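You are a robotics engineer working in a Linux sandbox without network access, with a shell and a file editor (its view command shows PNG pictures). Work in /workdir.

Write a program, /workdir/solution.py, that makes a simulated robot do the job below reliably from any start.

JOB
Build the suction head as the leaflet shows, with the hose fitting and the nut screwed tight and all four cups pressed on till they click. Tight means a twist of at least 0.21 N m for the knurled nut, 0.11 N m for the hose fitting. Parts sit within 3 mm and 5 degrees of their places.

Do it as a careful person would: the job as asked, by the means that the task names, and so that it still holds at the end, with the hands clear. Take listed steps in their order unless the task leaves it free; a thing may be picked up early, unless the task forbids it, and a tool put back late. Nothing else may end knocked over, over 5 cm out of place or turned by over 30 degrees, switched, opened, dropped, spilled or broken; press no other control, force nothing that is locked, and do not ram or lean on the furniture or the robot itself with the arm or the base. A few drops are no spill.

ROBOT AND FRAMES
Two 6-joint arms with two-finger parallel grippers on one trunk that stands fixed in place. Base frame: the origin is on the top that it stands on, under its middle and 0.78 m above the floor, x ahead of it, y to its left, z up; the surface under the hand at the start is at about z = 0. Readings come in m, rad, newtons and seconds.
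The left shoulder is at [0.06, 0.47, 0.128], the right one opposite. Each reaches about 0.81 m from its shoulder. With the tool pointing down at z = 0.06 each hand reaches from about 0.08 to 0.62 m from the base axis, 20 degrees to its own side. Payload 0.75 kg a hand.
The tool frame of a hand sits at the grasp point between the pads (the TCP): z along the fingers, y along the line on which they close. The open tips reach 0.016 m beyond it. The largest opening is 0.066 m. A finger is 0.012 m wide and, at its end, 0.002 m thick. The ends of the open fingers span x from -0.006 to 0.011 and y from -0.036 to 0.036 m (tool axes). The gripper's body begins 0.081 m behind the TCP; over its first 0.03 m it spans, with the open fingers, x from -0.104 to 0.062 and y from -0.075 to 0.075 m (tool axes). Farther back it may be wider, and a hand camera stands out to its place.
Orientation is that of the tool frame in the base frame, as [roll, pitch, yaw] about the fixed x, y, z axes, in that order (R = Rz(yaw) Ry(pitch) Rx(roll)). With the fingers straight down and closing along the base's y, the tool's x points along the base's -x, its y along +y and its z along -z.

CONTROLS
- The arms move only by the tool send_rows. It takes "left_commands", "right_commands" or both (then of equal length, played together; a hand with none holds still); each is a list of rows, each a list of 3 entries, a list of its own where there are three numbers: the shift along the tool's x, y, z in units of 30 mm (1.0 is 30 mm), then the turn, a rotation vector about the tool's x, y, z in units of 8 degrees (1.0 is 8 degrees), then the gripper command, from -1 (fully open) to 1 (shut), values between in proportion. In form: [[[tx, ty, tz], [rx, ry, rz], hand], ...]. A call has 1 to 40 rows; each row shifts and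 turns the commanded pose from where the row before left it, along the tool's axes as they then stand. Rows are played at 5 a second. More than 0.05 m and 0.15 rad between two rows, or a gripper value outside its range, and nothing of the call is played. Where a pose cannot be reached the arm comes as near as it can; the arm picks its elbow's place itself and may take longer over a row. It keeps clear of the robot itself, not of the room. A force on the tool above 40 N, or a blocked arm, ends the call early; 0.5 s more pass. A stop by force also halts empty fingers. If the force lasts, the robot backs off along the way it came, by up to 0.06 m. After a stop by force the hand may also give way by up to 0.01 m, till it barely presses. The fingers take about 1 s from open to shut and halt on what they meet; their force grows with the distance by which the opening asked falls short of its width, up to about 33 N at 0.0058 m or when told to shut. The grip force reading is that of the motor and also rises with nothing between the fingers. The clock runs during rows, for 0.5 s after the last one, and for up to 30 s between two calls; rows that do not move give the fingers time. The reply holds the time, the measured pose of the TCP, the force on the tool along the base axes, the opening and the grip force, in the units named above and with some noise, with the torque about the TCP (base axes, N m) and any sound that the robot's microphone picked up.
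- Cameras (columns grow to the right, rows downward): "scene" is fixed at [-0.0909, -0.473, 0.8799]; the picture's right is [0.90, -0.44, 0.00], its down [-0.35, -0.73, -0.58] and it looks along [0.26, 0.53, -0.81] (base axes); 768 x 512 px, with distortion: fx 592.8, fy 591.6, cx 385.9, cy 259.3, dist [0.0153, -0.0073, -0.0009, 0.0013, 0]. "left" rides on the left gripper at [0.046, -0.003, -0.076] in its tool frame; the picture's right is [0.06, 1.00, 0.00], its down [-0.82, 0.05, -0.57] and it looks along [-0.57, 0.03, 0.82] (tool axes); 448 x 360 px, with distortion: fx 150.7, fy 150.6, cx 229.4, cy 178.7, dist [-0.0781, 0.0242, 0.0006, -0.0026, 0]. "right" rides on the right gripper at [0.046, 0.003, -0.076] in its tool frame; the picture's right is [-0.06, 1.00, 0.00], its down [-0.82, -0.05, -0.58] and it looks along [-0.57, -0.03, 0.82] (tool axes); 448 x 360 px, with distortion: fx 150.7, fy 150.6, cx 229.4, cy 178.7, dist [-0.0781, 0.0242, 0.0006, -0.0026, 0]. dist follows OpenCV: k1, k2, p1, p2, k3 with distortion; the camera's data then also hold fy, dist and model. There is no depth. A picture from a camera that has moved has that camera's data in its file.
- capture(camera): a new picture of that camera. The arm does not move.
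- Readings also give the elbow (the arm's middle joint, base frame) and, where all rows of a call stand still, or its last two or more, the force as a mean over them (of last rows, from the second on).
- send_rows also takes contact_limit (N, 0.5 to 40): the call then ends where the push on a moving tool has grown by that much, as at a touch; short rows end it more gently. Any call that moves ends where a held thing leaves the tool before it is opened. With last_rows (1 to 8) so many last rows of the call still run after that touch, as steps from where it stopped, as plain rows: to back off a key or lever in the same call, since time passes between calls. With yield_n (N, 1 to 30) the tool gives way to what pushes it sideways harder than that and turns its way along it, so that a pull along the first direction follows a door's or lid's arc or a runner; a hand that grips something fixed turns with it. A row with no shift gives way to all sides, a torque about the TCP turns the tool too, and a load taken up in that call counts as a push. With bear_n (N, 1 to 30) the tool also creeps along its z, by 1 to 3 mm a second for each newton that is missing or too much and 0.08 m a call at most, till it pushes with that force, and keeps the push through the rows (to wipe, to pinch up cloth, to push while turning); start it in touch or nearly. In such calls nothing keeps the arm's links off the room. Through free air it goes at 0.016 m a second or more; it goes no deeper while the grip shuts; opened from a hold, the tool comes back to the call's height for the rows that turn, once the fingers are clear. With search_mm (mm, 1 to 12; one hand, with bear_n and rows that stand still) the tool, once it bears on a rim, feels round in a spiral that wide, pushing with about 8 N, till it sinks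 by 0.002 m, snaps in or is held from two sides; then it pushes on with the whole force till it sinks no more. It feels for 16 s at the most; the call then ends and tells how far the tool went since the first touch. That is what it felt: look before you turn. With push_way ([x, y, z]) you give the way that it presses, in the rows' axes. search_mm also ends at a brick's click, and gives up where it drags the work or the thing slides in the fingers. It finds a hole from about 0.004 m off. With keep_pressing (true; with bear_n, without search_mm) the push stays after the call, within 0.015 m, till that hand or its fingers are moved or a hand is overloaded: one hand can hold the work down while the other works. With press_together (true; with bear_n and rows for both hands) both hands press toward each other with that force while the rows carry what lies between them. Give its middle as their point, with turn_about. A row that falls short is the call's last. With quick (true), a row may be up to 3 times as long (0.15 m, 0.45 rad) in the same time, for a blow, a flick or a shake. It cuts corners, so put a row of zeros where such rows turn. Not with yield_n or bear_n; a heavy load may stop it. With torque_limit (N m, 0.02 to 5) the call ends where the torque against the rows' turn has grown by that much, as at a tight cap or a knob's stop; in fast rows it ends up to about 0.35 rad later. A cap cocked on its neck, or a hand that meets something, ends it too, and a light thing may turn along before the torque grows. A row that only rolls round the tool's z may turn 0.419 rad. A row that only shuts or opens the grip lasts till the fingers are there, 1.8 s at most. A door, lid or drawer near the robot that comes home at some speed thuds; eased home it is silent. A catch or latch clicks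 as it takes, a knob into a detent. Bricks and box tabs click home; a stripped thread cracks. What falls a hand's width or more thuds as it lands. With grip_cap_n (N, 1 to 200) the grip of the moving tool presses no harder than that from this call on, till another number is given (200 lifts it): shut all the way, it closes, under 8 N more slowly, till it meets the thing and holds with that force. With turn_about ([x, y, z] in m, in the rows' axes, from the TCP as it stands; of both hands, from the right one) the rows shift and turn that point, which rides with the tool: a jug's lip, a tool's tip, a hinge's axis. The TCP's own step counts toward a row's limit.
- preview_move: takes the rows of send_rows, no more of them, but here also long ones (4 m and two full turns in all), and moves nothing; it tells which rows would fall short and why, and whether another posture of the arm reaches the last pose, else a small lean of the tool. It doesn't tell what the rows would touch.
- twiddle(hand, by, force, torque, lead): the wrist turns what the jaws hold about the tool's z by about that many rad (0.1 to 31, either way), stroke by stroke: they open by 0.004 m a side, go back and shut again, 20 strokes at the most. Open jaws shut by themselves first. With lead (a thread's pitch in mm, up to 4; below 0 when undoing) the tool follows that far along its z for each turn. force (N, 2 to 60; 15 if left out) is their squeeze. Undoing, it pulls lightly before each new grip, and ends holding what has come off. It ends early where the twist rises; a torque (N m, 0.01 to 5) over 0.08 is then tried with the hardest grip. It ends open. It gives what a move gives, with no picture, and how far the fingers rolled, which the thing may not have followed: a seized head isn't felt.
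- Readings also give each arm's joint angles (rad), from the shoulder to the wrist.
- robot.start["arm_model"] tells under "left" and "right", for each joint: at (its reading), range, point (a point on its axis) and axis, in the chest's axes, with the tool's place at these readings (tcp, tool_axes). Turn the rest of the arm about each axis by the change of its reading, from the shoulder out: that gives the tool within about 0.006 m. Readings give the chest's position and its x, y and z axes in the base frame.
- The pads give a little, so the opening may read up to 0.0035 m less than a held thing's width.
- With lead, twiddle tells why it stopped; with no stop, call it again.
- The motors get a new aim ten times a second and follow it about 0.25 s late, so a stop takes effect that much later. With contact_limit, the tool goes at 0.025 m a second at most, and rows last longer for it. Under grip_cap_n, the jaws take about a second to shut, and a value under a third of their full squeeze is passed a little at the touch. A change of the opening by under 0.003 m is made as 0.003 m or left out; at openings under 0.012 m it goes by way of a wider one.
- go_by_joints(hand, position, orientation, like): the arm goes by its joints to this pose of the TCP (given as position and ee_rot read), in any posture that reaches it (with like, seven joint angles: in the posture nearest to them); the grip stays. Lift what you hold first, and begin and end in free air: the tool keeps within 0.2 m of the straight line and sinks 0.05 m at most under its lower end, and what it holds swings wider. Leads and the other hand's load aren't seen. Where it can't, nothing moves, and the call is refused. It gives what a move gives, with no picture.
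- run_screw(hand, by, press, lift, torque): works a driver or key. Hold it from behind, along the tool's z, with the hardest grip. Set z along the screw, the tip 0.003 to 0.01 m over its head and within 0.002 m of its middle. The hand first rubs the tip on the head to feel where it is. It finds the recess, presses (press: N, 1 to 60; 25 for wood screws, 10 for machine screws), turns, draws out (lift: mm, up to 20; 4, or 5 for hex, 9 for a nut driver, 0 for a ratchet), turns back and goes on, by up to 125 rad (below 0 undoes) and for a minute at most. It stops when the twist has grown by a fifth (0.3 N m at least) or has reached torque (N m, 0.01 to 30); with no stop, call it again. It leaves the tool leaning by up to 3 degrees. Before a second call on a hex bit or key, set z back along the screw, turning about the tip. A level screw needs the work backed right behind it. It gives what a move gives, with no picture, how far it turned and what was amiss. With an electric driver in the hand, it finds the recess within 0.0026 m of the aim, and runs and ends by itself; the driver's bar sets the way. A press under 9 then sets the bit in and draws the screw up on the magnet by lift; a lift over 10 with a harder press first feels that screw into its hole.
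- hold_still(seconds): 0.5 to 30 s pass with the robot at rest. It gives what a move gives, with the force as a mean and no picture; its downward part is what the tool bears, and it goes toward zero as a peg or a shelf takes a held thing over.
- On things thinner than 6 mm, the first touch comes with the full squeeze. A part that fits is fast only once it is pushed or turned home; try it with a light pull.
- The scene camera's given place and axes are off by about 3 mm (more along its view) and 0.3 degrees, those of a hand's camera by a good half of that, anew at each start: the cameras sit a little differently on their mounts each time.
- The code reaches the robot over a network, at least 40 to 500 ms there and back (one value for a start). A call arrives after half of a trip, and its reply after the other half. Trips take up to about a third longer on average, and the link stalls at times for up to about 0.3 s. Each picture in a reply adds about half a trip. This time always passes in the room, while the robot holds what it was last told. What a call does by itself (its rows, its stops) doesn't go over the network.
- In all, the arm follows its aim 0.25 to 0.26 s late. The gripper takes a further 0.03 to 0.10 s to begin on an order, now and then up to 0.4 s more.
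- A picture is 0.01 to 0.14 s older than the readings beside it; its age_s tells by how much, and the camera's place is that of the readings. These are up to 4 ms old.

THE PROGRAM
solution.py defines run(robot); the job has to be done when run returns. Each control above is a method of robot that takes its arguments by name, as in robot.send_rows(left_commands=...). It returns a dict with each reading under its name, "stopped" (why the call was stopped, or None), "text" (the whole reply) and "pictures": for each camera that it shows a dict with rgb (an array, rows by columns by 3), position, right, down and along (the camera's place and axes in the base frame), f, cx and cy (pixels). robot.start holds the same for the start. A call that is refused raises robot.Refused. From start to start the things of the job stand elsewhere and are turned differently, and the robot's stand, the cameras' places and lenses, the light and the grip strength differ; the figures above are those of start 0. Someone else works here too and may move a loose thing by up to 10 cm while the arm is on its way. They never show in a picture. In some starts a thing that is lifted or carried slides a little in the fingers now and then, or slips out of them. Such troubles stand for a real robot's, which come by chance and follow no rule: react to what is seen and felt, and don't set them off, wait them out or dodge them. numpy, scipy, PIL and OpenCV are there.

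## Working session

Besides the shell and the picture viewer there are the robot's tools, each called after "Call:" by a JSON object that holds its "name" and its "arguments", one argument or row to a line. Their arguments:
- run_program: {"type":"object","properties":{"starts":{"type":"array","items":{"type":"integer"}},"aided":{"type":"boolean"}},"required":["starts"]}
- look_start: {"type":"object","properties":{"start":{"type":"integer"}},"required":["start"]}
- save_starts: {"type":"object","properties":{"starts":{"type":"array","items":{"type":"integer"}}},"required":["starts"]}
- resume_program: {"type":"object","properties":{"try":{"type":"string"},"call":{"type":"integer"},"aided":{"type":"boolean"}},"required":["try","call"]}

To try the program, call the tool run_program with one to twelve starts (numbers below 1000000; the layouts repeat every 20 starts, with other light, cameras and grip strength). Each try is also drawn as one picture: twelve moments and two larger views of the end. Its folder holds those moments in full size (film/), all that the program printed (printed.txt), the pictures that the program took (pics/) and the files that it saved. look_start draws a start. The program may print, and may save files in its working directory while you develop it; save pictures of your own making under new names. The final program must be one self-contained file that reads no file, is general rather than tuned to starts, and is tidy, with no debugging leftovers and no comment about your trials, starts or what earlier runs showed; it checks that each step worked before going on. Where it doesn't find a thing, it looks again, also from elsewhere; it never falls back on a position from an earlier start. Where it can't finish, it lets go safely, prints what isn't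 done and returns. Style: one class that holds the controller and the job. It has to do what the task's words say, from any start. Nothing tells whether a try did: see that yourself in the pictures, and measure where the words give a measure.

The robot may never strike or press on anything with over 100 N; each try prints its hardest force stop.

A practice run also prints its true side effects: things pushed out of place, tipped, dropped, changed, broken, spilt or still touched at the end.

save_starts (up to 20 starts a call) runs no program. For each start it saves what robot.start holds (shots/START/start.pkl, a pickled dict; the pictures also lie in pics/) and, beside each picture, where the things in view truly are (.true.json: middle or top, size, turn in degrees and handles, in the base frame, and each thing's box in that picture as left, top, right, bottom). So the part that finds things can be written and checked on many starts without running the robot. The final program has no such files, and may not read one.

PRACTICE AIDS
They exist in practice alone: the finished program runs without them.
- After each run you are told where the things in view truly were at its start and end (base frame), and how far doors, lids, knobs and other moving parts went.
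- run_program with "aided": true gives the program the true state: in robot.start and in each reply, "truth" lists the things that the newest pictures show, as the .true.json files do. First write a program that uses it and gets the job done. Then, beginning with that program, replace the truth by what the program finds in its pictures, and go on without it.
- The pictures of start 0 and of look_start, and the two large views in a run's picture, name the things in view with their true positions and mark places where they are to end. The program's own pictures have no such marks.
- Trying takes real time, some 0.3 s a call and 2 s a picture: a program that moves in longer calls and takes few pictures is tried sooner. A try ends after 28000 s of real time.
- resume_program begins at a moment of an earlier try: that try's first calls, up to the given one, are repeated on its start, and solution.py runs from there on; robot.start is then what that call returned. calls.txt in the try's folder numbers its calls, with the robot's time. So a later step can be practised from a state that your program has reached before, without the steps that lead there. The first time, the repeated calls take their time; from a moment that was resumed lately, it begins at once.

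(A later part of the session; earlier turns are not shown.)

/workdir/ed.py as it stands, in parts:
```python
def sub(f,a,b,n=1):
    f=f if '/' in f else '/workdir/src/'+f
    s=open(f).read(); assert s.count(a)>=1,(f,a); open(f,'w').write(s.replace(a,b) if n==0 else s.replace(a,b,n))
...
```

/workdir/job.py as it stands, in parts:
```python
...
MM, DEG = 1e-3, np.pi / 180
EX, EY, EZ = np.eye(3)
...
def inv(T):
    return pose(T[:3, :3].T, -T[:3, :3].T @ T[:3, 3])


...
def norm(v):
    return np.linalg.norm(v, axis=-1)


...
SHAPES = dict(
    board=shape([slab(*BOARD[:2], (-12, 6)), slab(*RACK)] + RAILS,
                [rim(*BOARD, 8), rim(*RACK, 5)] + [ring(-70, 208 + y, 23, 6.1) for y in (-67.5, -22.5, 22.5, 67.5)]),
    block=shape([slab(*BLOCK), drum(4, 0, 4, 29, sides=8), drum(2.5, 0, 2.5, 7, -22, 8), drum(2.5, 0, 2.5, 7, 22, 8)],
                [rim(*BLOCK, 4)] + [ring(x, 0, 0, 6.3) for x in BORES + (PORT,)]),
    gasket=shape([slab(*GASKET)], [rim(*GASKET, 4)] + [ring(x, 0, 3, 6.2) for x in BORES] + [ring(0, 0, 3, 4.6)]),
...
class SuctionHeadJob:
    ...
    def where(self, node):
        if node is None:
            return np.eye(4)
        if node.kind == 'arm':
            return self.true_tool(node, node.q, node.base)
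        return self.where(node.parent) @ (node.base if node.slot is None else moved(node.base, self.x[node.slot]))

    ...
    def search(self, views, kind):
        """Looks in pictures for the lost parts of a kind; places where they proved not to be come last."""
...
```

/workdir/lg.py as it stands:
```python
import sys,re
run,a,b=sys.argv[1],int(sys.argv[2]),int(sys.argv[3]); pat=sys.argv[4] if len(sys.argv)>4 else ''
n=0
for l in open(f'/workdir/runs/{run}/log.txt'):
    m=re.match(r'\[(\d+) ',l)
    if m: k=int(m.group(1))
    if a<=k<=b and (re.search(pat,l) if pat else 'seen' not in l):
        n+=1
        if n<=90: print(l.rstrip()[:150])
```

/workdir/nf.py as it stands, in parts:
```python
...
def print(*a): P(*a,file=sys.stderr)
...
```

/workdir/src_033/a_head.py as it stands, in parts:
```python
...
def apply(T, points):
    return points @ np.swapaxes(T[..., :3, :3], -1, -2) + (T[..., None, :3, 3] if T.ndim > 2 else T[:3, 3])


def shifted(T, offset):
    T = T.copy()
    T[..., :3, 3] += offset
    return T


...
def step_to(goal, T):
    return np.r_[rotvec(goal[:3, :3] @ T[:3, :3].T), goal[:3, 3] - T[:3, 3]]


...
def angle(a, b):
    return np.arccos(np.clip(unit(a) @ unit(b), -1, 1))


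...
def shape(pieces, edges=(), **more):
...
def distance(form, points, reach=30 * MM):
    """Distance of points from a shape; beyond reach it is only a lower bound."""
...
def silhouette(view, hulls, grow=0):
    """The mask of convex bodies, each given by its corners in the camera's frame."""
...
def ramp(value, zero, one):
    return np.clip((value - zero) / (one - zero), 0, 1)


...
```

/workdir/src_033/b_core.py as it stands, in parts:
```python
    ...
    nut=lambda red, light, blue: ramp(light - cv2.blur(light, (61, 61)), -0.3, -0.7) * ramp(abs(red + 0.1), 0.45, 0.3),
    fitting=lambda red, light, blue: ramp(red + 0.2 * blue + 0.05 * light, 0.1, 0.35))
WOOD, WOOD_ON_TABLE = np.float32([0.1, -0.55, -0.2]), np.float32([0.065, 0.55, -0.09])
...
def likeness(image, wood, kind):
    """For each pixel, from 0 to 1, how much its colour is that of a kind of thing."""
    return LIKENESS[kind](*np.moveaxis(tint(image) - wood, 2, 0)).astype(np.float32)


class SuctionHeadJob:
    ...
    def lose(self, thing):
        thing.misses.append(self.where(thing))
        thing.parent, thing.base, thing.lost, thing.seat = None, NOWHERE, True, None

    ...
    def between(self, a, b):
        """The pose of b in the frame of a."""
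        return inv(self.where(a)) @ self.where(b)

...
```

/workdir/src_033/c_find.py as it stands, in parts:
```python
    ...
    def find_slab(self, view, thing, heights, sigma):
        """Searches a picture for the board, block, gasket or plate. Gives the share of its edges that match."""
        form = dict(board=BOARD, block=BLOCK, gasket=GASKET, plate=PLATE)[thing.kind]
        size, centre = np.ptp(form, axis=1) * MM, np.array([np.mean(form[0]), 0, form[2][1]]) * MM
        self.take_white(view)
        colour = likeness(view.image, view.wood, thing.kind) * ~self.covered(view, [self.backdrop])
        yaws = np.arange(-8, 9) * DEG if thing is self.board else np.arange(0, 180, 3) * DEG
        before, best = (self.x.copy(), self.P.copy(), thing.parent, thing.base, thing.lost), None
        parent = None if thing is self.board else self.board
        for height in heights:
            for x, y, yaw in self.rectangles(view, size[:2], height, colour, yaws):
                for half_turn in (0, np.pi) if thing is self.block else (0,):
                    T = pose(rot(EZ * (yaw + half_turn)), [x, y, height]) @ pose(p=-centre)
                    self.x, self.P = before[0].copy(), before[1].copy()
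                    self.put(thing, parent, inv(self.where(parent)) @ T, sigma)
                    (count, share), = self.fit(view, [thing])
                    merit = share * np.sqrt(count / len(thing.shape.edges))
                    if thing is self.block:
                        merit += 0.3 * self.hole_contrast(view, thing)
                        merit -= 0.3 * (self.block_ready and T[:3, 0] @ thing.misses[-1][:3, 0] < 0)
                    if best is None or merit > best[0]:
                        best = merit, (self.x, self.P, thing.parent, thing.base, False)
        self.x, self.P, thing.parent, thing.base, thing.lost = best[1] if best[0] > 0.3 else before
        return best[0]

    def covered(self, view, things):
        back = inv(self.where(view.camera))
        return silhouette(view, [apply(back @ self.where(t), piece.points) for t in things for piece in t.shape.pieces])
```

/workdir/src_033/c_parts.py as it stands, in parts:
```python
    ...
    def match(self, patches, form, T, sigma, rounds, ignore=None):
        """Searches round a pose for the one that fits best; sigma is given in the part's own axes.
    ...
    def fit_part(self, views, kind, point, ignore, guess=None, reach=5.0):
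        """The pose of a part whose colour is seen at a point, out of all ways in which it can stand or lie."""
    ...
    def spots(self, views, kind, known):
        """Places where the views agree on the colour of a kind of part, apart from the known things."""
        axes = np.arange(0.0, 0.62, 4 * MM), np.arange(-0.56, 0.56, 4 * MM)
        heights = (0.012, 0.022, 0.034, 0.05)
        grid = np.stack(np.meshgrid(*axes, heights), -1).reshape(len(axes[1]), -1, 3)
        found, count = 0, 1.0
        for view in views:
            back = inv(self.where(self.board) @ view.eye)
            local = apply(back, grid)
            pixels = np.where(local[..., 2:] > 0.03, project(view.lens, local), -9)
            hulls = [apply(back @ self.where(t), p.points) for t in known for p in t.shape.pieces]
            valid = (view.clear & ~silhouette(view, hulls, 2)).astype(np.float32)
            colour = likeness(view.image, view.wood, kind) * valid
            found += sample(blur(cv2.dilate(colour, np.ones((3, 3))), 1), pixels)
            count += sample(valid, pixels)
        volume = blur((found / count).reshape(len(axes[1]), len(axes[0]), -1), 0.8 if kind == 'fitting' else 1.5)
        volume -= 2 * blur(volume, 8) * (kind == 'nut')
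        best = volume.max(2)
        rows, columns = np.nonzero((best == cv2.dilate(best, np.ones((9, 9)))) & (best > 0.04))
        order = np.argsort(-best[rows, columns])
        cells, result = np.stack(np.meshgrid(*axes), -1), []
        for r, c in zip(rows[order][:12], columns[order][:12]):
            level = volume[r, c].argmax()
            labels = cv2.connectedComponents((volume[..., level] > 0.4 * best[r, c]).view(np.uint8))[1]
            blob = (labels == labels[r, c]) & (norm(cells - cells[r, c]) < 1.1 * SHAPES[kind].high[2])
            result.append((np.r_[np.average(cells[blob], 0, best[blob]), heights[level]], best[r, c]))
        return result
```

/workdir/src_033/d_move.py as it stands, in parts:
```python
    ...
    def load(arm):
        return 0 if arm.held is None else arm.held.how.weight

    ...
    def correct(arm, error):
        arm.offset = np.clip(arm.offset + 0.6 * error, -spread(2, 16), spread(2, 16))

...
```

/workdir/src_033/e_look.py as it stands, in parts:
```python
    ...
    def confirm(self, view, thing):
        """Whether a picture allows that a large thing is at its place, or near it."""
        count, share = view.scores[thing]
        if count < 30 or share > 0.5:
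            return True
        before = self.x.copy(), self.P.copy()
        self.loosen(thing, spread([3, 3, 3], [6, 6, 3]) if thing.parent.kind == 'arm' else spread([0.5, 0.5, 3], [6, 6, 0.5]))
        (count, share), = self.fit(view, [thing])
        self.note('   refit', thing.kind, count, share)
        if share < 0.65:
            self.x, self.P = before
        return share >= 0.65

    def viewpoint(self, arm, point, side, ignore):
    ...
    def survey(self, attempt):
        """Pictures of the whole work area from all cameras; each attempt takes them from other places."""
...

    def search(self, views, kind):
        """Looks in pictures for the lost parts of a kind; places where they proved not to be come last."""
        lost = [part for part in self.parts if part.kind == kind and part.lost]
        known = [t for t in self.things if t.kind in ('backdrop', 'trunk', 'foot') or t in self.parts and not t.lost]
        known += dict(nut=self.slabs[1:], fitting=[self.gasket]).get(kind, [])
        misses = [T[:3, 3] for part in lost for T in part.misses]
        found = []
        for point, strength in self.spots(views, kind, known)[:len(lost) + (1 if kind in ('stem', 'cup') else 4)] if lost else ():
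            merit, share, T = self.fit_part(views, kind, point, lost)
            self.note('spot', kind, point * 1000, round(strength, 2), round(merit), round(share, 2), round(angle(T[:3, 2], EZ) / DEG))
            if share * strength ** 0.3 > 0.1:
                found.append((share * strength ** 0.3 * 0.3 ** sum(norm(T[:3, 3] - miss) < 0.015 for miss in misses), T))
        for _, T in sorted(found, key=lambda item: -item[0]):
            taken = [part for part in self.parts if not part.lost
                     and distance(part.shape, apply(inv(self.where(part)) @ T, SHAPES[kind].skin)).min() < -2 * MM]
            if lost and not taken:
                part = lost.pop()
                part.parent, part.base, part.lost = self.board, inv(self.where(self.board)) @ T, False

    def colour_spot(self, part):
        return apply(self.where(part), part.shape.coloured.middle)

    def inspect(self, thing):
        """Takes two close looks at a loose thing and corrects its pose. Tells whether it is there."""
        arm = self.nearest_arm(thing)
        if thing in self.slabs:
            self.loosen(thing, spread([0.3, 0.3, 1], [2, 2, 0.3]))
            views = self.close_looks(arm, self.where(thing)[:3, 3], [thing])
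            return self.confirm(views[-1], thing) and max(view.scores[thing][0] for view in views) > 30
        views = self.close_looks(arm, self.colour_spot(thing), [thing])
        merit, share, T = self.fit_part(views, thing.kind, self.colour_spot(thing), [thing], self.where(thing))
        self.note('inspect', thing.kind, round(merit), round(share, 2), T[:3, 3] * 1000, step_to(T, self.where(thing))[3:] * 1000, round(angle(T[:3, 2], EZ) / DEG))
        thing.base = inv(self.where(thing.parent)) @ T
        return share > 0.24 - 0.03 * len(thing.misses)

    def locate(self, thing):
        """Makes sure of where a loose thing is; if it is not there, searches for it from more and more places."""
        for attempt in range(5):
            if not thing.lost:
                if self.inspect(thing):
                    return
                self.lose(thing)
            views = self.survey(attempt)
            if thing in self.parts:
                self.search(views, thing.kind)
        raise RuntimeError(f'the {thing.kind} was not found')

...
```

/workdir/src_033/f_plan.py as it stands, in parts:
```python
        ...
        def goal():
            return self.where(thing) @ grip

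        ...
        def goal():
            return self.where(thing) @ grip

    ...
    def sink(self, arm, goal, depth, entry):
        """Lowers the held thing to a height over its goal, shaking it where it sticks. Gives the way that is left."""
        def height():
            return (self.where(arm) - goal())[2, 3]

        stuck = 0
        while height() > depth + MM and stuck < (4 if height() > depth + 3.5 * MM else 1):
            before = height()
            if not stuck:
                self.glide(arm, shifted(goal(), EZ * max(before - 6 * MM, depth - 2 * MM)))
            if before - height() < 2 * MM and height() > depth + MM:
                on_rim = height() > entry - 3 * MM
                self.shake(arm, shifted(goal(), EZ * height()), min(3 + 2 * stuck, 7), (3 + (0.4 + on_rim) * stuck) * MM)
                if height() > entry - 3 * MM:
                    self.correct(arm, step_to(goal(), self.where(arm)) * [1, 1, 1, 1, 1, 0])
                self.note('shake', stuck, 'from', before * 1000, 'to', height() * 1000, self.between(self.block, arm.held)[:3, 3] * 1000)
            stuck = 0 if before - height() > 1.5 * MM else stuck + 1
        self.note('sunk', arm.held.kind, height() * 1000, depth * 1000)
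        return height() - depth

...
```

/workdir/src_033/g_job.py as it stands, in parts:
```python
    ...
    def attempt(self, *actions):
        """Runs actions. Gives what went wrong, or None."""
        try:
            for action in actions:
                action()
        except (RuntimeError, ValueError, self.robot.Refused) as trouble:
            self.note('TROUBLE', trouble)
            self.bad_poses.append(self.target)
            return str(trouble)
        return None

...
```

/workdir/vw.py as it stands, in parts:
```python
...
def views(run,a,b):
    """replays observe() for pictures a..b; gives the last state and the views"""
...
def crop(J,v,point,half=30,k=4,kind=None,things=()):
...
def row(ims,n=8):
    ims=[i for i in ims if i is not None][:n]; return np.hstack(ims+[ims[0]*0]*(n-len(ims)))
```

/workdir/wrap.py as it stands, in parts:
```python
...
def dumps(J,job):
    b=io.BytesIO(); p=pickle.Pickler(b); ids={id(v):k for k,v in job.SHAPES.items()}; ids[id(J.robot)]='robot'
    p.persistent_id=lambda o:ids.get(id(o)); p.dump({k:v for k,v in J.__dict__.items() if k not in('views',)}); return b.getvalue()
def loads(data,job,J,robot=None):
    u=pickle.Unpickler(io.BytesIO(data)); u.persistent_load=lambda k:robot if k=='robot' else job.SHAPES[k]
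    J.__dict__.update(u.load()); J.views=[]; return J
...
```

View /workdir/v/sv.png

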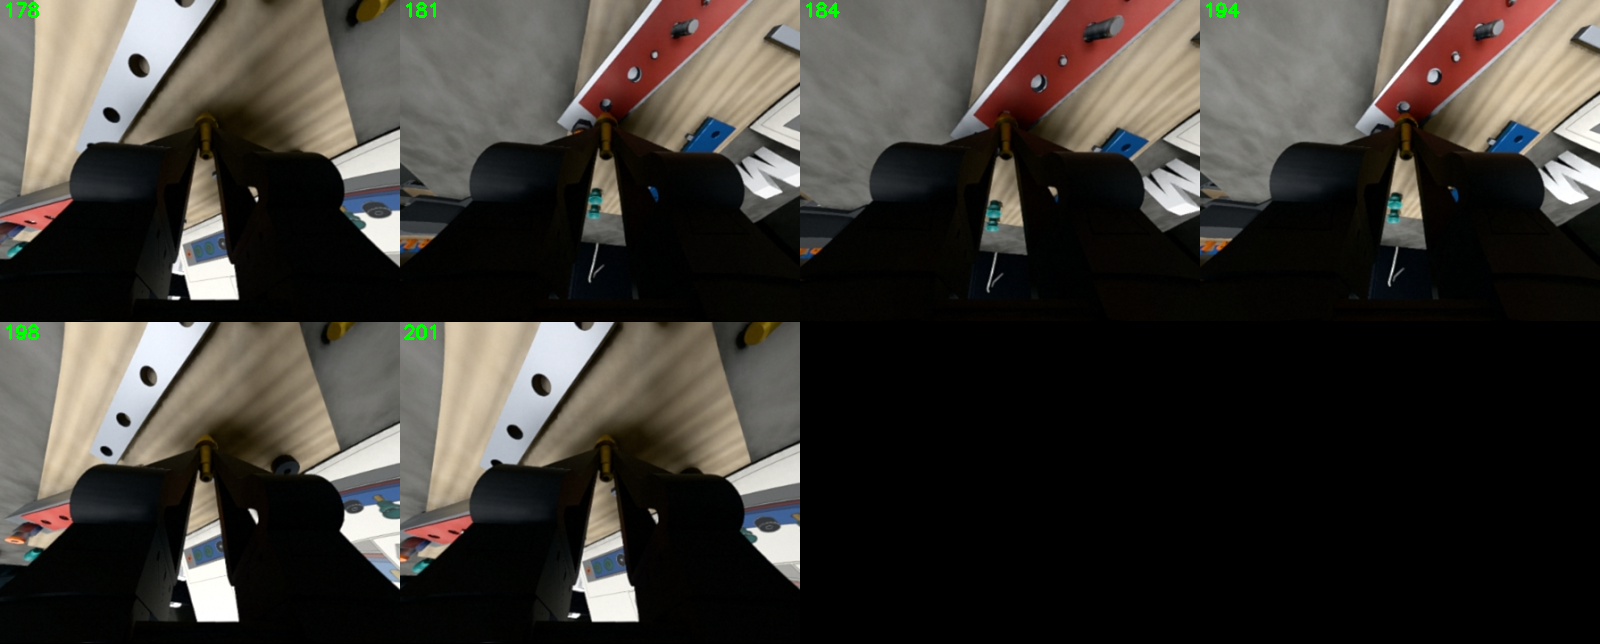

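```bash
cd /workdir; cat c3.py; python3 c3.py 033_start61 182 193; python3 lg.py 033_start61 235 246| cut -c1-140;  python3 lg.py 033_start74 418 445| cut -c1-140
```

```text
import sys,pickle,numpy as np
np.set_printoptions(precision=1,suppress=True,linewidth=200)
run,a,b=sys.argv[1],int(sys.argv[2]),int(sys.argv[3])
start,calls=pickle.load(open(f'runs/{run}/calls.pkl','rb'))
for n,k,kw,r in calls:
    if a<=n<=b:
        arm=[x for x in('left','right') if x+'_commands' in kw or kw.get('hand')==x or kw.get('camera')==x]
        if k=='capture' or not arm: print(n,k,kw); continue
        h=arm[0]; rows=kw.get(h+'_commands')
        s=np.sum([x[0] for x in rows],0)*30 if rows else ''
        print(n,k,h,len(rows or ()),s,{x:y for x,y in kw.items() if 'commands' not in x and k=='send_rows'} or '','pos',np.array(r[h+'_position'])*1000,'rot',np.degrees(r[h+'_ee_rot']),'F',np.array(r[h+'_force']),'gap',r[h+'_finger_gap'],(r['stopped'] or '')[:50],r.get('heard',''))
182 send_rows left 6 [ 2.   0.6 11.1]  pos [246.8 -76.   99.4] rot [179.6   8.  105.4] F [  4.7 -15.8   2.1] gap 0.0086  
183 send_rows left 6 [ 1.1 -0.7  3.9]  pos [246.4 -74.4  91.8] rot [179.6   7.6 105.5] F [  6.6 -21.3   2.7] gap 0.0086  
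184 capture {'camera': 'left'}
185 send_rows left 6 [-0.4 -0.8  0.5]  pos [246.8 -75.   92.1] rot [179.5   7.9 105.5] F [ 2.4 -5.7 -1.2] gap 0.0086  
186 send_rows left 6 [ 0.3 -0.9  1.7]  pos [246.  -74.4  88.8] rot [179.6   7.7 105.1] F [  5.6 -15.6   0.8] gap 0.0086  
187 send_rows left 6 [ 0.5 -0.5  6.8]  pos [246.5 -76.5  87.5] rot [179.6   8.5 105.1] F [  7.2 -20.3   5.2] gap 0.0086  
188 send_rows left 20 [ 0.4 -0.  -1.4]  pos [245.8 -74.5  90.6] rot [179.5   8.6 105.3] F [-1.1  3.6 -0.8] gap 0.0086  
189 send_rows left 20 [-0.2 -0.4 -0.9]  pos [245.8 -75.1  94. ] rot [179.6   8.3 105.3] F [  3.2 -10.6   2.6] gap 0.0086  
190 send_rows left 20 [ 0.1 -0.3 -1.3]  pos [246.9 -75.2  96. ] rot [179.7   7.9 105.3] F [ 3.3 -9.4  3.2] gap 0.0086  
191 send_rows left 20 [-0.1 -0.9 -2.1]  pos [243.8 -75.4  95.4] rot [179.7   7.7 105.3] F [  4.7 -12.3   2.7] gap 0.0086  
192 send_rows left 6 [ -3.3   0.1 -21.1]  pos [243.6 -73.5 111.2] rot [179.8   7.1 105.3] F [-3.9 10.6 -5.9] gap 0.0086  
193 send_rows left 2 [0.1 4.3 1.9]  pos [246.6 -75.3 109.6] rot [179.6   7.9 105.2] F [  6.2 -18.8   3.1] gap 0.0086  
[235 430s] line up stem [-0.3  0.  -0.1] [-0.1 -0.9  1.2]
[238 439s] shake 0 from 13.45 to 7.15 [84.4  0.3 -5.8]
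[240 446s] shake 0 from 7.15 to 0.75 [ 84.5   0.7 -12.2]
[240 446s] sunk stem 0.75 0.0
[244 450s]    shows stem 345 0.57 [ 1.9 -0.7 -0.6]
[245 451s] STEP put in the stems cpu 23
[418 798s]    refit block 58 0.81
[418 798s]    load stem 0.59 turn -3.1 [-2.5  0.1  6.4]
[421 802s]    load stem 0.56 turn -3.9 [-3.1 -0.   7.5]
[423 807s] line up stem [-0.2 -0.1  0.1] [ 0.5 -0.9  1.6]
[425 814s] shake 0 from 16.36 to 15.84 [-84.   -1.1   2.9]
[426 818s] shake 1 from 15.84 to 15.59 [-82.5  -0.3   2.7]
[427 823s] shake 2 from 15.59 to 15.62 [-84.4   0.3   2.7]
[428 828s] shake 3 from 15.62 to 15.61 [-83.7  -0.2   2.6]
[428 828s] sunk stem 15.61 0.0
[428 828s] RETRY stem 15.61
[431 831s]    load stem 0.51 turn -2.9 [-2.5  0.   6.2]
[434 836s]    load stem 0.51 turn -1.7 [-2.2  0.1  5.9]
[436 840s] line up stem [ 0.2  0.3 -0. ] [-1.   0.6 -0.4]
[439 849s] shake 0 from 12.84 to 8.19 [-84.9   0.8  -4.7]
[441 853s] sunk stem -0.19 0.0
[445 858s]    shows stem 487 0.52 [-1.4 -0.8 -0.9]
```

```bash
cd /workdir; python3 lg.py 033_start72 0 200 "spot fitting|inspect|STEP|TROUBLE" | cut -c1-120 | head -50; grep -h "spot " runs/033_*/log.txt | awk '{print $4}' | sort | uniq -c
```

```text
[1 1s] STEP find the parts cpu 0
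[28 36s] spot fitting [ 378.8 -387.7   12. ] 0.24 -4 0.14 87
[28 36s] spot fitting [389.2 137.9  12. ] 0.1 -10 0.14 56
[51 77s] spot fitting [541.8   5.9  12. ] 0.32 0 -0.15 91
[51 77s] spot fitting [391.8  72.2  12. ] 0.31 -31 0.11 48
[51 77s] spot fitting [392.1 137.7  12. ] 0.3 4 0.15 180
[51 77s] spot fitting [509.5 -36.   34. ] 0.3 0 -0.15 90
[51 77s] spot fitting [385.9 114.5  22. ] 0.29 19 0.17 57
[52 84s] STEP lay the block ready cpu 20
[84 137s] STEP put in the hose fitting cpu 21
[89 146s] inspect fitting -51 0.09 [406.   85.3  21.8] [ 49.5 -23.8  10.7] 48
[113 179s] spot fitting [ 378.8 -387.9   12. ] 0.25 -10 0.13 87
[113 179s] spot fitting [383.9 136.6  22. ] 0.24 12 0.16 51
[113 179s] spot fitting [383.8 112.   22. ] 0.17 -19 0.13 56
[117 187s] inspect fitting -24 0.12 [415.7 156.9  12.4] [11.3  2.8 -2.2] 45
[141 221s] spot fitting [394.2 102.7  12. ] 0.43 20 0.17 56
[141 221s] spot fitting [541.5   4.8  12. ] 0.3 0 -0.15 90
[141 221s] spot fitting [509.8 -36.2  34. ] 0.27 0 -0.14 94
[141 221s] spot fitting [486.4 -67.1  50. ] 0.25 -30 0.09 58
[141 221s] spot fitting [542.7 185.4  12. ] 0.23 0 -0.14 90
[145 230s] inspect fitting -51 0.09 [407.5 102.1  24.3] [50.1  1.7 13.6] 99
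[169 267s] spot fitting [392.   50.8  22. ] 0.51 -6 0.14 56
[169 267s] spot fitting [391.8  35.8  22. ] 0.47 -7 0.14 59
[169 267s] spot fitting [534.9 -67.6  12. ] 0.35 0 -0.12 97
[169 267s] spot fitting [511.7 -56.5  34. ] 0.35 0 -0.15 90
[169 267s] spot fitting [540.2 282.9  12. ] 0.19 0 -0.14 91
[173 276s] inspect fitting 16 0.17 [423.7  53.3  28.8] [62.3  6.6 18.7] 98
[183 291s] TROUBLE the fitting is not in the fingers (0.0)
[184 292s] STEP recover cpu 38
[189 300s] STEP put in the hose fitting cpu 38
[193 308s] inspect fitting -16 0.13 [362.7  29.7  20.1] [-61.  -23.5  -8.7] 101
     64 cup
     83 fitting
     60 nut
     64 stem
```

```bash
cd /workdir; cat > g1.py <<'EOF'
import vw,job,sys,numpy as np,cv2
from job import *
J,V=vw.views('033_start72',2,28)
P=np.array([.3788,-.3877,.012])
ims=[vw.crop(J,v,P,22,4,'fitting') for v in V]
ims=[i for i in ims if i is not None]
cv2.imwrite('v/a.png',vw.row(ims,8))
for v in V:
    C=J.where(J.board)@v.eye; print(v.n,v.camera.name,C[:3,3]*1000,norm(P-C[:3,3]))
EOF
python3 g1.py; python3 - <<'EOF'
import pickle,glob
print(glob.glob('/workdir/runs/033_start72/*'))
EOF
```

```text
6 scene [-116.98 -141.02 1434.15] 1.5261596338509331
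8 left [137.81 202.54 250.58] 0.6807226387715523
10 left [237.62 194.9  238.55] 0.6408395415030633
12 left [204.63  38.87 232.11] 0.5106310995574334
14 left [146.34  -0.6  236.34] 0.504194341442714
16 left [236.58 175.71 179.85] 0.6048386453314257
19 right [ 136.72 -314.47  247.92] 0.345864946731013
21 right [ 238.87 -319.46  234.5 ] 0.2715599974299722
23 right [ 207.72 -157.33  222.77] 0.35603657824383367
25 right [ 149.51 -124.46  224.68] 0.4087832986370791
27 right [ 238.6  -294.13  180.54] 0.23836173457871157
['/workdir/runs/033_start72/log.txt', '/workdir/runs/033_start72/film', '/workdir/runs/033_start72/calls.txt', '/workdir/runs/033_start72/truths.pkl', '/workdir/runs/033_start72/solution.py', '/workdir/runs/033_start72/printed.txt', '/workdir/runs/033_start72/calls.pkl', '/workdir/runs/033_start72/pics', '/workdir/runs/033_start72/job_used.py', '/workdir/runs/033_start72/st', '/workdir/runs/033_start72/film.png']
```

View /workdir/v/a.png

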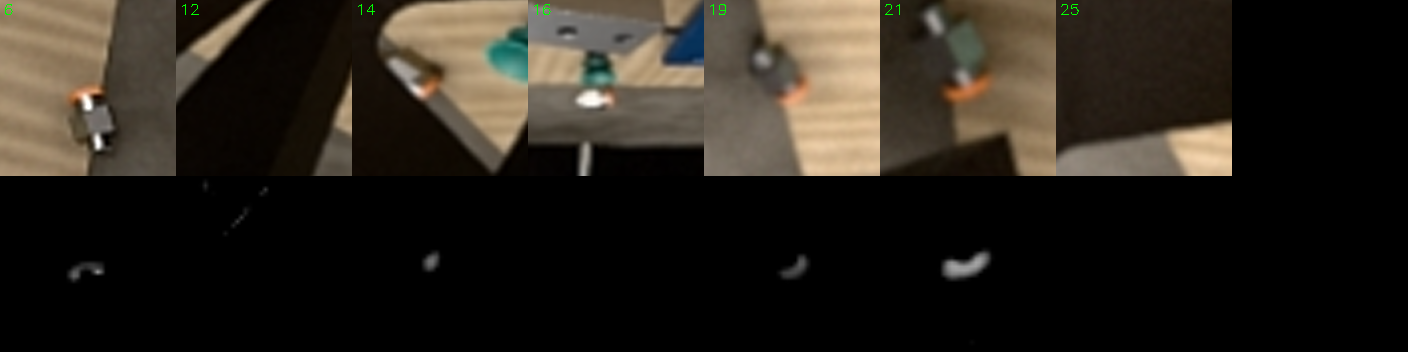

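```bash
cd /workdir; ls shots | tr '\n' ' '; ls runs | tail -45 | tr '\n' ' '; python3 - <<'EOF'
import json,glob
print(glob.glob('/workdir/shots/12/*')+glob.glob('/workdir/shots/12/pics/*'))
d=json.load(open(glob.glob('/workdir/shots/12/**/*scene*.true.json',recursive=True)[0]))
print(type(d)); 
for t in (d if isinstance(d,list) else d['things']): print({k:t[k] for k in('name','centre','tilt') if k in t})
EOF
```

```text
0 1 10 11 12 13 14 15 16 17 18 19 2 3 4 5 6 7 8 9 015_start3 016_start3 016_start6 017_start3 018_start3 019_start3 020_start3 021_start3 022_start3 023_start3 024_start3 025_start3 026_start3 027_start3 028_start3 029_start40 029_start45 029_start46 029_start48 030_start60 030_start61 030_start62 030_start63 030_start64 030_start65 030_start66 030_start67 030_start68 030_start69 030_start70 030_start71 031_start67 032_start0 033_start61 033_start62 033_start64 033_start66 033_start67 033_start69 033_start70 033_start71 033_start72 033_start73 033_start74 033_start75 ['/workdir/shots/12/start.pkl', '/workdir/shots/12/pics', '/workdir/shots/12/pics/000_scene.png', '/workdir/shots/12/pics/000_left.json', '/workdir/shots/12/pics/000_left.png', '/workdir/shots/12/pics/000_scene.json', '/workdir/shots/12/pics/000_scene.true.json', '/workdir/shots/12/pics/000_right.true.json', '/workdir/shots/12/pics/000_right.png', '/workdir/shots/12/pics/000_left.true.json', '/workdir/shots/12/pics/000_right.json']
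<class 'dict'>
{'name': 'manifold block', 'centre': [0.236, -0.173, 0.035], 'tilt': 1}
{'name': 'fibre gasket', 'centre': [0.417, 0.057, 0.016], 'tilt': 0}
{'name': 'clamp plate', 'centre': [0.417, -0.193, 0.018], 'tilt': 0}
{'name': 'cup stem', 'centre': [0.226, 0.103, 0.034], 'tilt': 0}
{'name': 'cup stem', 'centre': [0.362, 0.071, 0.034], 'tilt': 0}
{'name': 'cup stem', 'centre': [0.414, 0.27, 0.028], 'tilt': 0}
{'name': 'cup stem', 'centre': [0.309, 0.074, 0.034], 'tilt': 0}
{'name': 'bellows cup', 'centre': [0.271, -0.294, 0.019], 'tilt': 0}
{'name': 'bellows cup', 'centre': [0.224, -0.363, 0.019], 'tilt': 0}
{'name': 'bellows cup', 'centre': [0.344, -0.298, 0.019], 'tilt': 0}
{'name': 'bellows cup', 'centre': [0.495, -0.374, 0.013], 'tilt': 83}
{'name': 'knurled nut', 'centre': [0.399, 0.217, 0.016], 'tilt': 0}
{'name': 'hose fitting', 'centre': [0.36, -0.394, 0.017], 'tilt': 90}
{'name': 'letter a', 'centre': [0.64, -0.414, 0.072], 'tilt': 0}
{'name': 'letter r', 'centre': [0.641, -0.354, 0.072], 'tilt': 0}
{'name': 'letter w', 'centre': [0.659, -0.484, 0.072], 'tilt': 0}
```

```bash
cd /workdir; mkdir -p /tmp/sv; cat > g2.py <<'EOF'
import vw,job,wrap,sys,glob,re,pickle,os,numpy as np
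for d in sorted(glob.glob('runs/03[03]_start*')+glob.glob('runs/029_start*')):
    run=os.path.basename(d)
    if os.path.exists(f'/tmp/sv/{run}.pkl'): continue
    ns=[int(re.match(r'\[(\d+)',l).group(1)) for l in open(d+'/log.txt') if ' spot ' in l]
    if not ns: continue
    J,V=vw.views(run,2,ns[0])
    for v in V: v.cam=v.camera.name; v.camera=None; v.scores=None; v.image=(v.image*255).round().astype(np.uint8)
    J.robot='x'
    pickle.dump((wrap.dumps(J,job),V),open(f'/tmp/sv/{run}.pkl','wb')); print(run,ns[0],len(V),flush=True)
EOF
time python3 g2.py 2>&1 | tail -3
```

```text
    return J,out
           ^
UnboundLocalError: cannot access local variable 'J' where it is not associated with a value
real	0m0.359s
user	0m0.510s
sys	0m0.042s
```

```bash
cd /workdir; du -sh runs; ls runs/029_start40 runs/030_start60 | head -30; sed -i "s/    if not ns: continue/    if not ns or not vw.pairs(run): continue/" g2.py; time python3 g2.py 2>&1 | tail -30 | tr '\n' ';'; df -h /workdir | tail -1
```

```text
1.4G	runs
runs/029_start40:
calls.pkl
calls.txt
film.png
job_used.py
log.txt
printed.txt
solution.py
st

runs/030_start60:
calls.pkl
calls.txt
film
film.png
job_used.py
log.txt
pics
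printed.txt
solution.py
st
truths.pkl
030_start60 28 11;030_start61 28 11;030_start62 28 11;030_start63 28 11;030_start64 28 11;030_start65 28 11;030_start66 28 11;030_start67 28 11;030_start68 28 11;030_start69 28 11;030_start70 28 11;030_start71 28 11;033_start61 28 11;033_start62 28 11;033_start64 28 11;033_start66 28 11;033_start67 28 11;033_start69 28 11;033_start70 28 11;033_start71 28 11;033_start72 28 11;033_start73 28 11;033_start74 28 11;033_start75 28 11;/dev/vda        252G  3.3G   78G   5% /
real	0m56.018s
user	0m52.814s
sys	0m1.245s
```

```bash
cd /workdir; cat > g3.py <<'EOF'
import job,wrap,sys,glob,re,pickle,os,json,numpy as np
from job import *
np.set_printoptions(precision=2,suppress=True,linewidth=200)
NAME=dict(stem='cup stem',cup='bellows cup',nut='knurled nut',fitting='hose fitting')
def truth(k,kind):
    out=[]
    for f in glob.glob(f'shots/{k%20}/pics/*.true.json'):
        for t in json.load(open(f))['things']:
            if t['name']==NAME[kind] and all(norm(np.array(t['centre'])-o)>.004 for o in out): out.append(np.array(t['centre']))
    return out
def load(f):
    d,V=pickle.load(open(f,'rb')); J=wrap.loads(d,job,object.__new__(job.SuctionHeadJob))
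    for v in V: v.image=v.image.astype(np.float32)/255
    return J,V
def cases():
    for f in sorted(glob.glob('/tmp/sv/*.pkl')):
        yield (os.path.basename(f)[:-4],int(f[:-4].split('start')[1]))+load(f)
if __name__=='__main__':
    kind=sys.argv[1]
    for name,k,J,V in cases():
        tr=truth(k,kind); J.note=lambda *a:None
        for kk in ('stem','cup','nut','fitting'):
            if kk==kind: break
            J.search(V,kk)
        rec=[]
        def note(w,kd,p,strength,merit,share,tilt): rec.append((min([norm((p/1000-t)[:2]) for t in tr] or [9])<.03,strength,share))
        J.note=note; J.search(V,kind)
        print(name,len(tr),' '.join(('*' if ok else '')+'%.2f/%.2f'%(s,h) for ok,s,h in rec))
EOF
time python3 g3.py fitting
```

```text
Traceback (most recent call last):
  File "/workdir/g3.py", line 24, in <module>
    J.search(V,kk)
    ~~~~~~~~^^^^^^
  File "/workdir/job.py", line 1287, in search
    for point, strength in self.spots(views, kind, known)[:len(lost) + (1 if kind in ('stem', 'cup') else 4)] if lost else ():
                           ~~~~~~~~~~^^^^^^^^^^^^^^^^^^^^
  File "/workdir/job.py", line 915, in spots
    back = inv(self.where(self.board) @ view.eye)
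               ~~~~~~~~~~^^^^^^^^^^^^
  File "/workdir/job.py", line 549, in where
    return self.where(node.parent) @ (node.base if node.slot is None else moved(node.base, self.x[node.slot]))
                                                                                           ^^^^^^
AttributeError: 'SuctionHeadJob' object has no attribute 'x'

real	0m0.360s
user	0m0.516s
sys	0m0.031s
```

```bash
cd /workdir; rm /tmp/sv/*; sed -i "s/J.robot='x'/J.robot=object()/" g2.py; python3 g2.py >/dev/null; time python3 g3.py fitting
```

```text
030_start60 1 *0.33/0.22 0.08/0.05 0.07/0.21
030_start61 1 *0.79/0.40 0.41/0.13 0.40/0.17
030_start62 1 *0.21/0.23 *0.09/0.09
030_start63 1 *0.62/0.37 0.14/0.10 0.13/0.14
030_start64 1 *0.45/0.25 0.13/0.11 0.12/0.11
030_start65 1 0.37/0.17 0.35/0.15 *0.20/0.21 0.11/-0.00 0.06/-0.15
030_start66 1 *0.30/0.28 0.12/0.16 0.12/0.15 0.07/-0.15 0.06/0.70
030_start67 1 *0.40/0.28 0.07/0.11 *0.05/0.27 0.05/0.07 0.05/-0.15
030_start68 1 *0.29/0.29 0.06/0.20
030_start69 1 0.26/0.16 *0.16/0.19
030_start70 1 *0.68/0.30 0.15/0.09 0.13/0.14
030_start71 1 *0.16/0.22 0.12/0.09
033_start61 1 *0.77/0.40 0.41/0.12 0.38/0.17 0.09/0.08
033_start62 1 *0.21/0.23 *0.10/0.09
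033_start64 1 *0.45/0.26 *0.16/0.13 0.13/0.11 0.12/0.08 0.04/-0.15
033_start66 1 *0.29/0.29 0.10/0.20 0.10/0.16 0.09/0.25 0.08/-0.15
033_start67 1 *0.43/0.29 0.07/0.07 0.06/0.09 0.05/-0.15 0.05/-0.15
033_start69 1 0.23/0.16 *0.18/0.19 0.04/0.11
033_start70 1 *0.68/0.29 0.15/0.09 0.12/0.12
033_start71 1 *0.17/0.22 0.13/0.09
033_start72 1 *0.24/0.14 0.10/0.14
033_start73 1 *0.53/0.32 0.10/0.03
033_start74 1 *0.41/0.21
033_start75 1 0.37/0.17 0.33/0.14 *0.25/0.22
real	4m44.660s
user	5m4.496s
sys	0m0.712s
```

```bash
cd /workdir; cat > g4.py <<'EOF'
from g3 import *
import g3
sil=job.silhouette
C=[]
for name,k,J,V in cases():
    if not name.startswith('033') and k not in(60,63,65,68): continue
    J.note=lambda *a:None
    for kk in ('stem','cup','nut'): J.search(V,kk)
    for v in V: v.image=(v.image*255).round().astype(np.uint8)
    pickle.dump((wrap.dumps(J,job),V),open(f'/tmp/sv2_{name}.pkl','wb'))
EOF
sed -i "s/J=wrap.loads(d,job,object.__new__(job.SuctionHeadJob))/J=wrap.loads(d,job,object.__new__(job.SuctionHeadJob),object())/" g3.py; sed -i "s/    for v in V: v.image=(v.image\*255)/    del J.note\n    for v in V: v.image=(v.image*255)/" g4.py; time python3 g4.py
cat > g5.py <<'EOF'
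from g3 import *
sil=job.silhouette
for f in sorted(glob.glob('/tmp/sv2_*.pkl')):
    k=int(f[:-4].split('start')[1]); J,V=load(f); tr=truth(k,'fitting'); s=''
    known=[t for t in J.things if t.kind in ('backdrop','trunk','foot') or t in J.parts and not t.lost]+[J.gasket]
    for grow,hi in ((2,.35),(4,.35),(6,.35),(4,.25)):
        job.silhouette=lambda v,h,g=0: sil(v,h,2)|sil(v,h[-1:],grow)
        job.LIKENESS['fitting']=lambda red,light,blue: ramp(red+0.2*blue+0.05*light,0.1,hi)
        sp=J.spots(V,'fitting',known); ok=[norm((p-tr[0])[:2])<.03 for p,_ in sp]
        t=max([x for (p,x),o in zip(sp,ok) if o] or [0]); fl=[(x,p) for (p,x),o in zip(sp,ok) if not o][:1] or [(0,np.zeros(3))]
        s+=' | %.2f %.2f %4d %4d'%(t,fl[0][0],*(fl[0][1][:2]*1000))
    print(k,s,(J.where(J.gasket)[:2,3]*1000).round())
EOF
time python3 g5.py
```

```text
60  | 0.33 0.08  262 -256 | 0.33 0.08  262 -256 | 0.33 0.08  262 -256 | 0.47 0.11  581  548 [366. 147.]
63  | 0.62 0.14  323 -120 | 0.62 0.14  323 -120 | 0.62 0.14  323 -120 | 0.73 0.15  323 -122 [363. 159.]
65  | 0.20 0.37  379  125 | 0.20 0.11   79 -557 | 0.20 0.11   79 -557 | 0.32 0.17   79 -557 [403.  46.]
68  | 0.29 0.06  116 -439 | 0.29 0.06  116 -439 | 0.29 0.06  116 -439 | 0.45 0.12  222 -368 [371.  57.]
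61  | 0.77 0.41  379  146 | 0.77 0.09  211 -134 | 0.77 0.09  211 -134 | 0.84 0.00    0    0 [410. 107.]
62  | 0.21 0.00    0    0 | 0.21 0.00    0    0 | 0.21 0.00    0    0 | 0.34 0.00    0    0 [367. 154.]
64  | 0.45 0.13  381 -238 | 0.45 0.13  381 -238 | 0.45 0.13  381 -238 | 0.54 0.13  365 -182 [370. 108.]
66  | 0.29 0.10  602  492 | 0.29 0.10  602  492 | 0.29 0.10  602  492 | 0.43 0.17  602  492 [366. 110.]
67  | 0.43 0.07  248  -87 | 0.43 0.07  248  -87 | 0.43 0.07  248  -87 | 0.58 0.11  248  -88 [359. 112.]
69  | 0.18 0.23  399  181 | 0.18 0.04  349  -67 | 0.18 0.04  349  -67 | 0.30 0.07  349  -67 [421. 106.]
70  | 0.68 0.15  341 -293 | 0.68 0.15  341 -293 | 0.68 0.15  341 -293 | 0.77 0.14  329 -232 [367. 104.]
71  | 0.17 0.13  185 -244 | 0.17 0.13  185 -244 | 0.17 0.13  185 -244 | 0.26 0.19  185 -244 [364. 157.]
72  | 0.24 0.10  389  137 | 0.24 0.00    0    0 | 0.24 0.00    0    0 | 0.39 0.00    0    0 [414.  60.]
73  | 0.53 0.10  188 -115 | 0.53 0.10  188 -115 | 0.53 0.10  188 -115 | 0.63 0.00    0    0 [366. 107.]
74  | 0.41 0.00    0    0 | 0.41 0.00    0    0 | 0.41 0.00    0    0 | 0.55 0.00    0    0 [352.  63.]
75  | 0.25 0.37  390  184 | 0.25 0.00    0    0 | 0.25 0.00    0    0 | 0.38 0.00    0    0 [412. 103.]
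real	2m20.761s
user	2m29.625s
sys	0m0.824s

real	0m9.707s
user	0m10.285s
sys	0m0.390s
```

```bash
cd /workdir; cat > g6.py <<'EOF'
import glob,re,sys,collections,numpy as np
S=collections.defaultdict(list)
for f in sorted(glob.glob(f'runs/{sys.argv[1]}_start*/log.txt')):
    for l in open(f):
        m=re.search(r'\[(\d+) .* inspect (\w+) (-?\d+) (-?[\d.]+)',l)
        if m: S[m.group(2)].append((float(m.group(4)),f.split('/')[1][4:]+':'+m.group(1)))
for k,v in S.items():
    v.sort(); print(k,len(v),np.percentile([x for x,_ in v],[10,50,90]).round(2),' '.join(f'{x:.2f}@{w[5:]}' for x,w in v if x<.33 and not(w.startswith('start72') and k=='fitting'))[:400])
EOF
python3 g6.py '03[03]'
```

```text
fitting 88 [0.13 0.35 0.46] 0.27@74:97 0.29@60:38 0.31@63:39 0.32@60:65 0.32@65:94 0.32@69:127 0.32@70:38
stem 128 [0.41 0.5  0.6 ] 0.07@62:238
nut 19 [0.47 0.53 0.57] 
cup 95 [0.53 0.66 0.74] 0.04@61:448 0.06@73:558 0.09@71:743
```

```bash
cd /workdir; python3 - <<'EOF'
from ed import *
sub('c_parts.py',"""            hulls = [apply(back @ self.where(t), p.points) for t in known for p in t.shape.pieces]
            valid = (view.clear & ~silhouette(view, hulls, 2)).astype(np.float32)
""","""            masked = self.covered(view, back, known, 2) | self.covered(view, back, [self.gasket] * (kind == 'fitting'), 4)
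            valid = (view.clear & ~masked).astype(np.float32)
""")
between('c_find.py',"    def covered(",None,'''    def covered(self, view, back, things, grow=0):
        """The mask of things in a picture; back takes the base frame to the camera's."""
        hulls = [apply(back @ self.where(thing), piece.points) for thing in things for piece in thing.shape.pieces]
        return silhouette(view, hulls, grow)
''')
sub('c_find.py',"""        colour = likeness(view.image, view.wood, thing.kind) * ~self.covered(view, [self.backdrop])
""","""        masked = self.covered(view, inv(self.where(view.camera)), [self.backdrop])
        colour = likeness(view.image, view.wood, thing.kind) * ~masked
""")
sub('b_core.py',"ramp(red + 0.2 * blue + 0.05 * light, 0.1, 0.35)","ramp(red + 0.2 * blue + 0.05 * light, 0.1, 0.3)")
between('e_look.py',"    def search(","    def colour_spot",'''    def search(self, views, kind):
        """Looks in pictures for the lost parts of a kind; places where they proved not to be come last."""
        def trust(point):
            return 0.3 ** sum(norm(point - T[:3, 3]) < 0.03 for part in lost for T in part.misses)

        lost = [part for part in self.parts if part.kind == kind and part.lost]
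        known = [t for t in self.things if t.kind in ('backdrop', 'trunk', 'foot') or t in self.parts and not t.lost]
        spots = self.spots(views, kind, known + self.slabs[1:] * (kind == 'nut')) if lost else []
        found = []
        for point, strength in sorted(spots, key=lambda spot: -spot[1] * trust(spot[0]))[:len(lost) + 3]:
            merit, share, T = self.fit_part(views, kind, point, lost)
            self.note('spot', kind, point * 1000, round(strength, 2), round(merit), round(share, 2), round(angle(T[:3, 2], EZ) / DEG))
            if share * strength ** 0.3 > (0.06 if kind == 'fitting' else 0.1):
                found.append((share * strength ** 0.5 * trust(point), T))
        for _, T in sorted(found, key=lambda item: -item[0]):
            taken = [part for part in self.parts if not part.lost
                     and distance(part.shape, apply(inv(self.where(part)) @ T, SHAPES[kind].skin)).min() < -2 * MM]
            if lost and not taken:
                part = lost.pop()
                part.parent, part.base, part.lost = self.board, inv(self.where(self.board)) @ T, False

''')
sub('e_look.py',"return share > 0.24 - 0.03 * len(thing.misses)","return share > 0.21")
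between('e_look.py',"        for attempt in range(5):\n            if not thing.lost:","        raise RuntimeError(f'the {thing.kind} was not found')",'''        for attempt in range(11):
            if not thing.lost:
                if self.inspect(thing):
                    return
                self.lose(thing)
            if attempt % 2 == 0:
                views = self.survey(attempt // 2)
            if thing in self.parts:
                self.search(views, thing.kind)
''')
sub('e_look.py',"if thing.parent.kind == 'arm' else","if thing.parent in self.arms else")
sub('e_look.py',"        return share >= 0.65\n","        return share >= 0.65 or thing is self.board\n")
sub('g_job.py',"except (RuntimeError, ValueError, self.robot.Refused) as trouble:\n            self.note('TROUBLE', trouble)","except Exception as trouble:\n            self.note('TROUBLE', trouble if isinstance(trouble, RuntimeError) else 'CRASH ' + __import__('traceback').format_exc())")
sub('f_plan.py',"""                if height() > entry - 3 * MM:
                    self.correct(arm, step_to(goal(), self.where(arm)) * [1, 1, 1, 1, 1, 0])
""","""                if height() > entry - 3 * MM:
                    self.correct(arm, step_to(shifted(goal(), EZ * min(before, height())), self.where(arm)))
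""")
EOF
./build.sh; python3 lg.py 033_start75 305 400 | grep -v send_rows| cut -c1-140
```

```text
[307 566s] reach plate right error [-2.5 -0.5  1.5 -0.6  0.  -0.7]
[309 569s] take plate gap 0.0439 centred by 0.56
[310 569s]    load plate [ 2.7 -0.1 18. ] [ 0.  -0.1]
[313 574s]    refit block 33 0.94
[313 574s]    shows stem 307 0.44 [ 4.3  2.2 -0.8]
[313 574s]    shows stem 0 -0.0 [-0.1 -0.1 -0. ]
[313 574s]    shows stem 201 0.29 [3.4 1.6 0.8]
[313 574s]    shows stem 0 -0.0 [-0.1 -0.1 -0. ]
[313 574s]    load plate [ 2.6 -0.2 17.8] [-0.1 -0.2]
[315 576s]    load plate [ 2.5 -0.2 17.7] [-0.2 -0.2]
[318 580s]    load plate [ 2.5 -0.2 17.8] [-0.2 -0.2]
[320 584s] line up plate [-0.2  0.1  0.1] [ 0.1 -0.   0.2]
[323 593s] shake 0 from 34.51 to 34.73 [ 1.1 -0.3 42.7]
[324 597s] shake 1 from 34.73 to 34.65 [ 1.   0.5 42.7]
[325 602s] shake 2 from 34.65 to 34.44 [ 1.1  0.8 42.5]
[326 607s] shake 3 from 34.44 to 34.25 [ 0.2  0.4 42.3]
[326 607s] sunk plate 34.25 0.0
[326 607s] RETRY plate 34.25
[329 610s]    refit block 36 0.89
[329 610s]    shows stem 340 0.43 [ 3.6  0.7 -0.6]
[329 610s]    shows stem 36 0.23 [-0.8 -1.4 -0.7]
[329 610s]    shows stem 205 0.33 [ 3.8  0.7 -0. ]
[329 610s]    shows stem 369 0.56 [ 3.9 -0.5 -0.6]
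[329 610s]    load plate [ 2.4 -0.2 17.8] [ 0.9 -0.3]
[331 612s]    load plate [ 2.4 -0.2 17.5] [ 0.7 -0.2]
[334 616s]    load plate [ 2.5 -0.2 17.3] [ 0.6 -0.2]
[336 620s] line up plate [ 0. -0. -0.] [-0.4 -0.4  0.2]
[339 628s] shake 0 from 34.74 to 29.65 [-1.7 -0.5 37.7]
[348 645s] sunk plate 0.79 0.0
[352 649s] mounted plate [-0.5  0.2] 0.18 [-4.7  0.8  2.6]
[352 649s] TROUBLE the plate is not down
[353 651s] STEP recover cpu 29
[361 664s] mounted plate [0.5 0.4] 0.18 [-1.4  1.2  1.9]
[361 664s] make sure plate True True
[362 666s] STEP put on the nut cpu 29
[367 674s] inspect nut 199 0.52 [338.6 212.    6. ] [ 0.   0.8 -0. ] 0
[367 674s] move nut left 3.2 0.00011459665254114654 [322.3  -6.1   6. ]
[369 677s]    shows nut 185 0.6 [ 0.9 -1.4 -1.1]
[372 681s]    shows nut 221 0.56 [ 1.4 -1.5 -2.1]
[375 687s] reach nut left error [ 0.7 -1.5 -0.1 -0.   0.7 -0.8]
[377 689s] take nut gap 0.0286 centred by -1.53
[378 689s]    load nut 0.53 turn -3.6 [-4.4 -0.   4.5]
[381 694s]    load nut 0.48 turn -3.5 [-4.5 -0.2  4.7]
[384 698s]    load nut 0.46 turn -4.0 [-4.5 -0.1  4.4]
[386 702s] line up nut [-0.1 -0.1 -0.1] [-1.1 -1.   0.2]
[395 718s] inspect nut 211 0.53 [323.6  -7.2   6. ] [-0.4 -1.4 -0.5] 0
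[395 718s] fetch nut right 3.15 0.00011459665254114654
[397 721s]    shows nut 173 0.49 [ 0.7  0.6 -1.7]
[400 725s]    shows nut 204 0.52 [ 1.1  0.3 -2.2]
```

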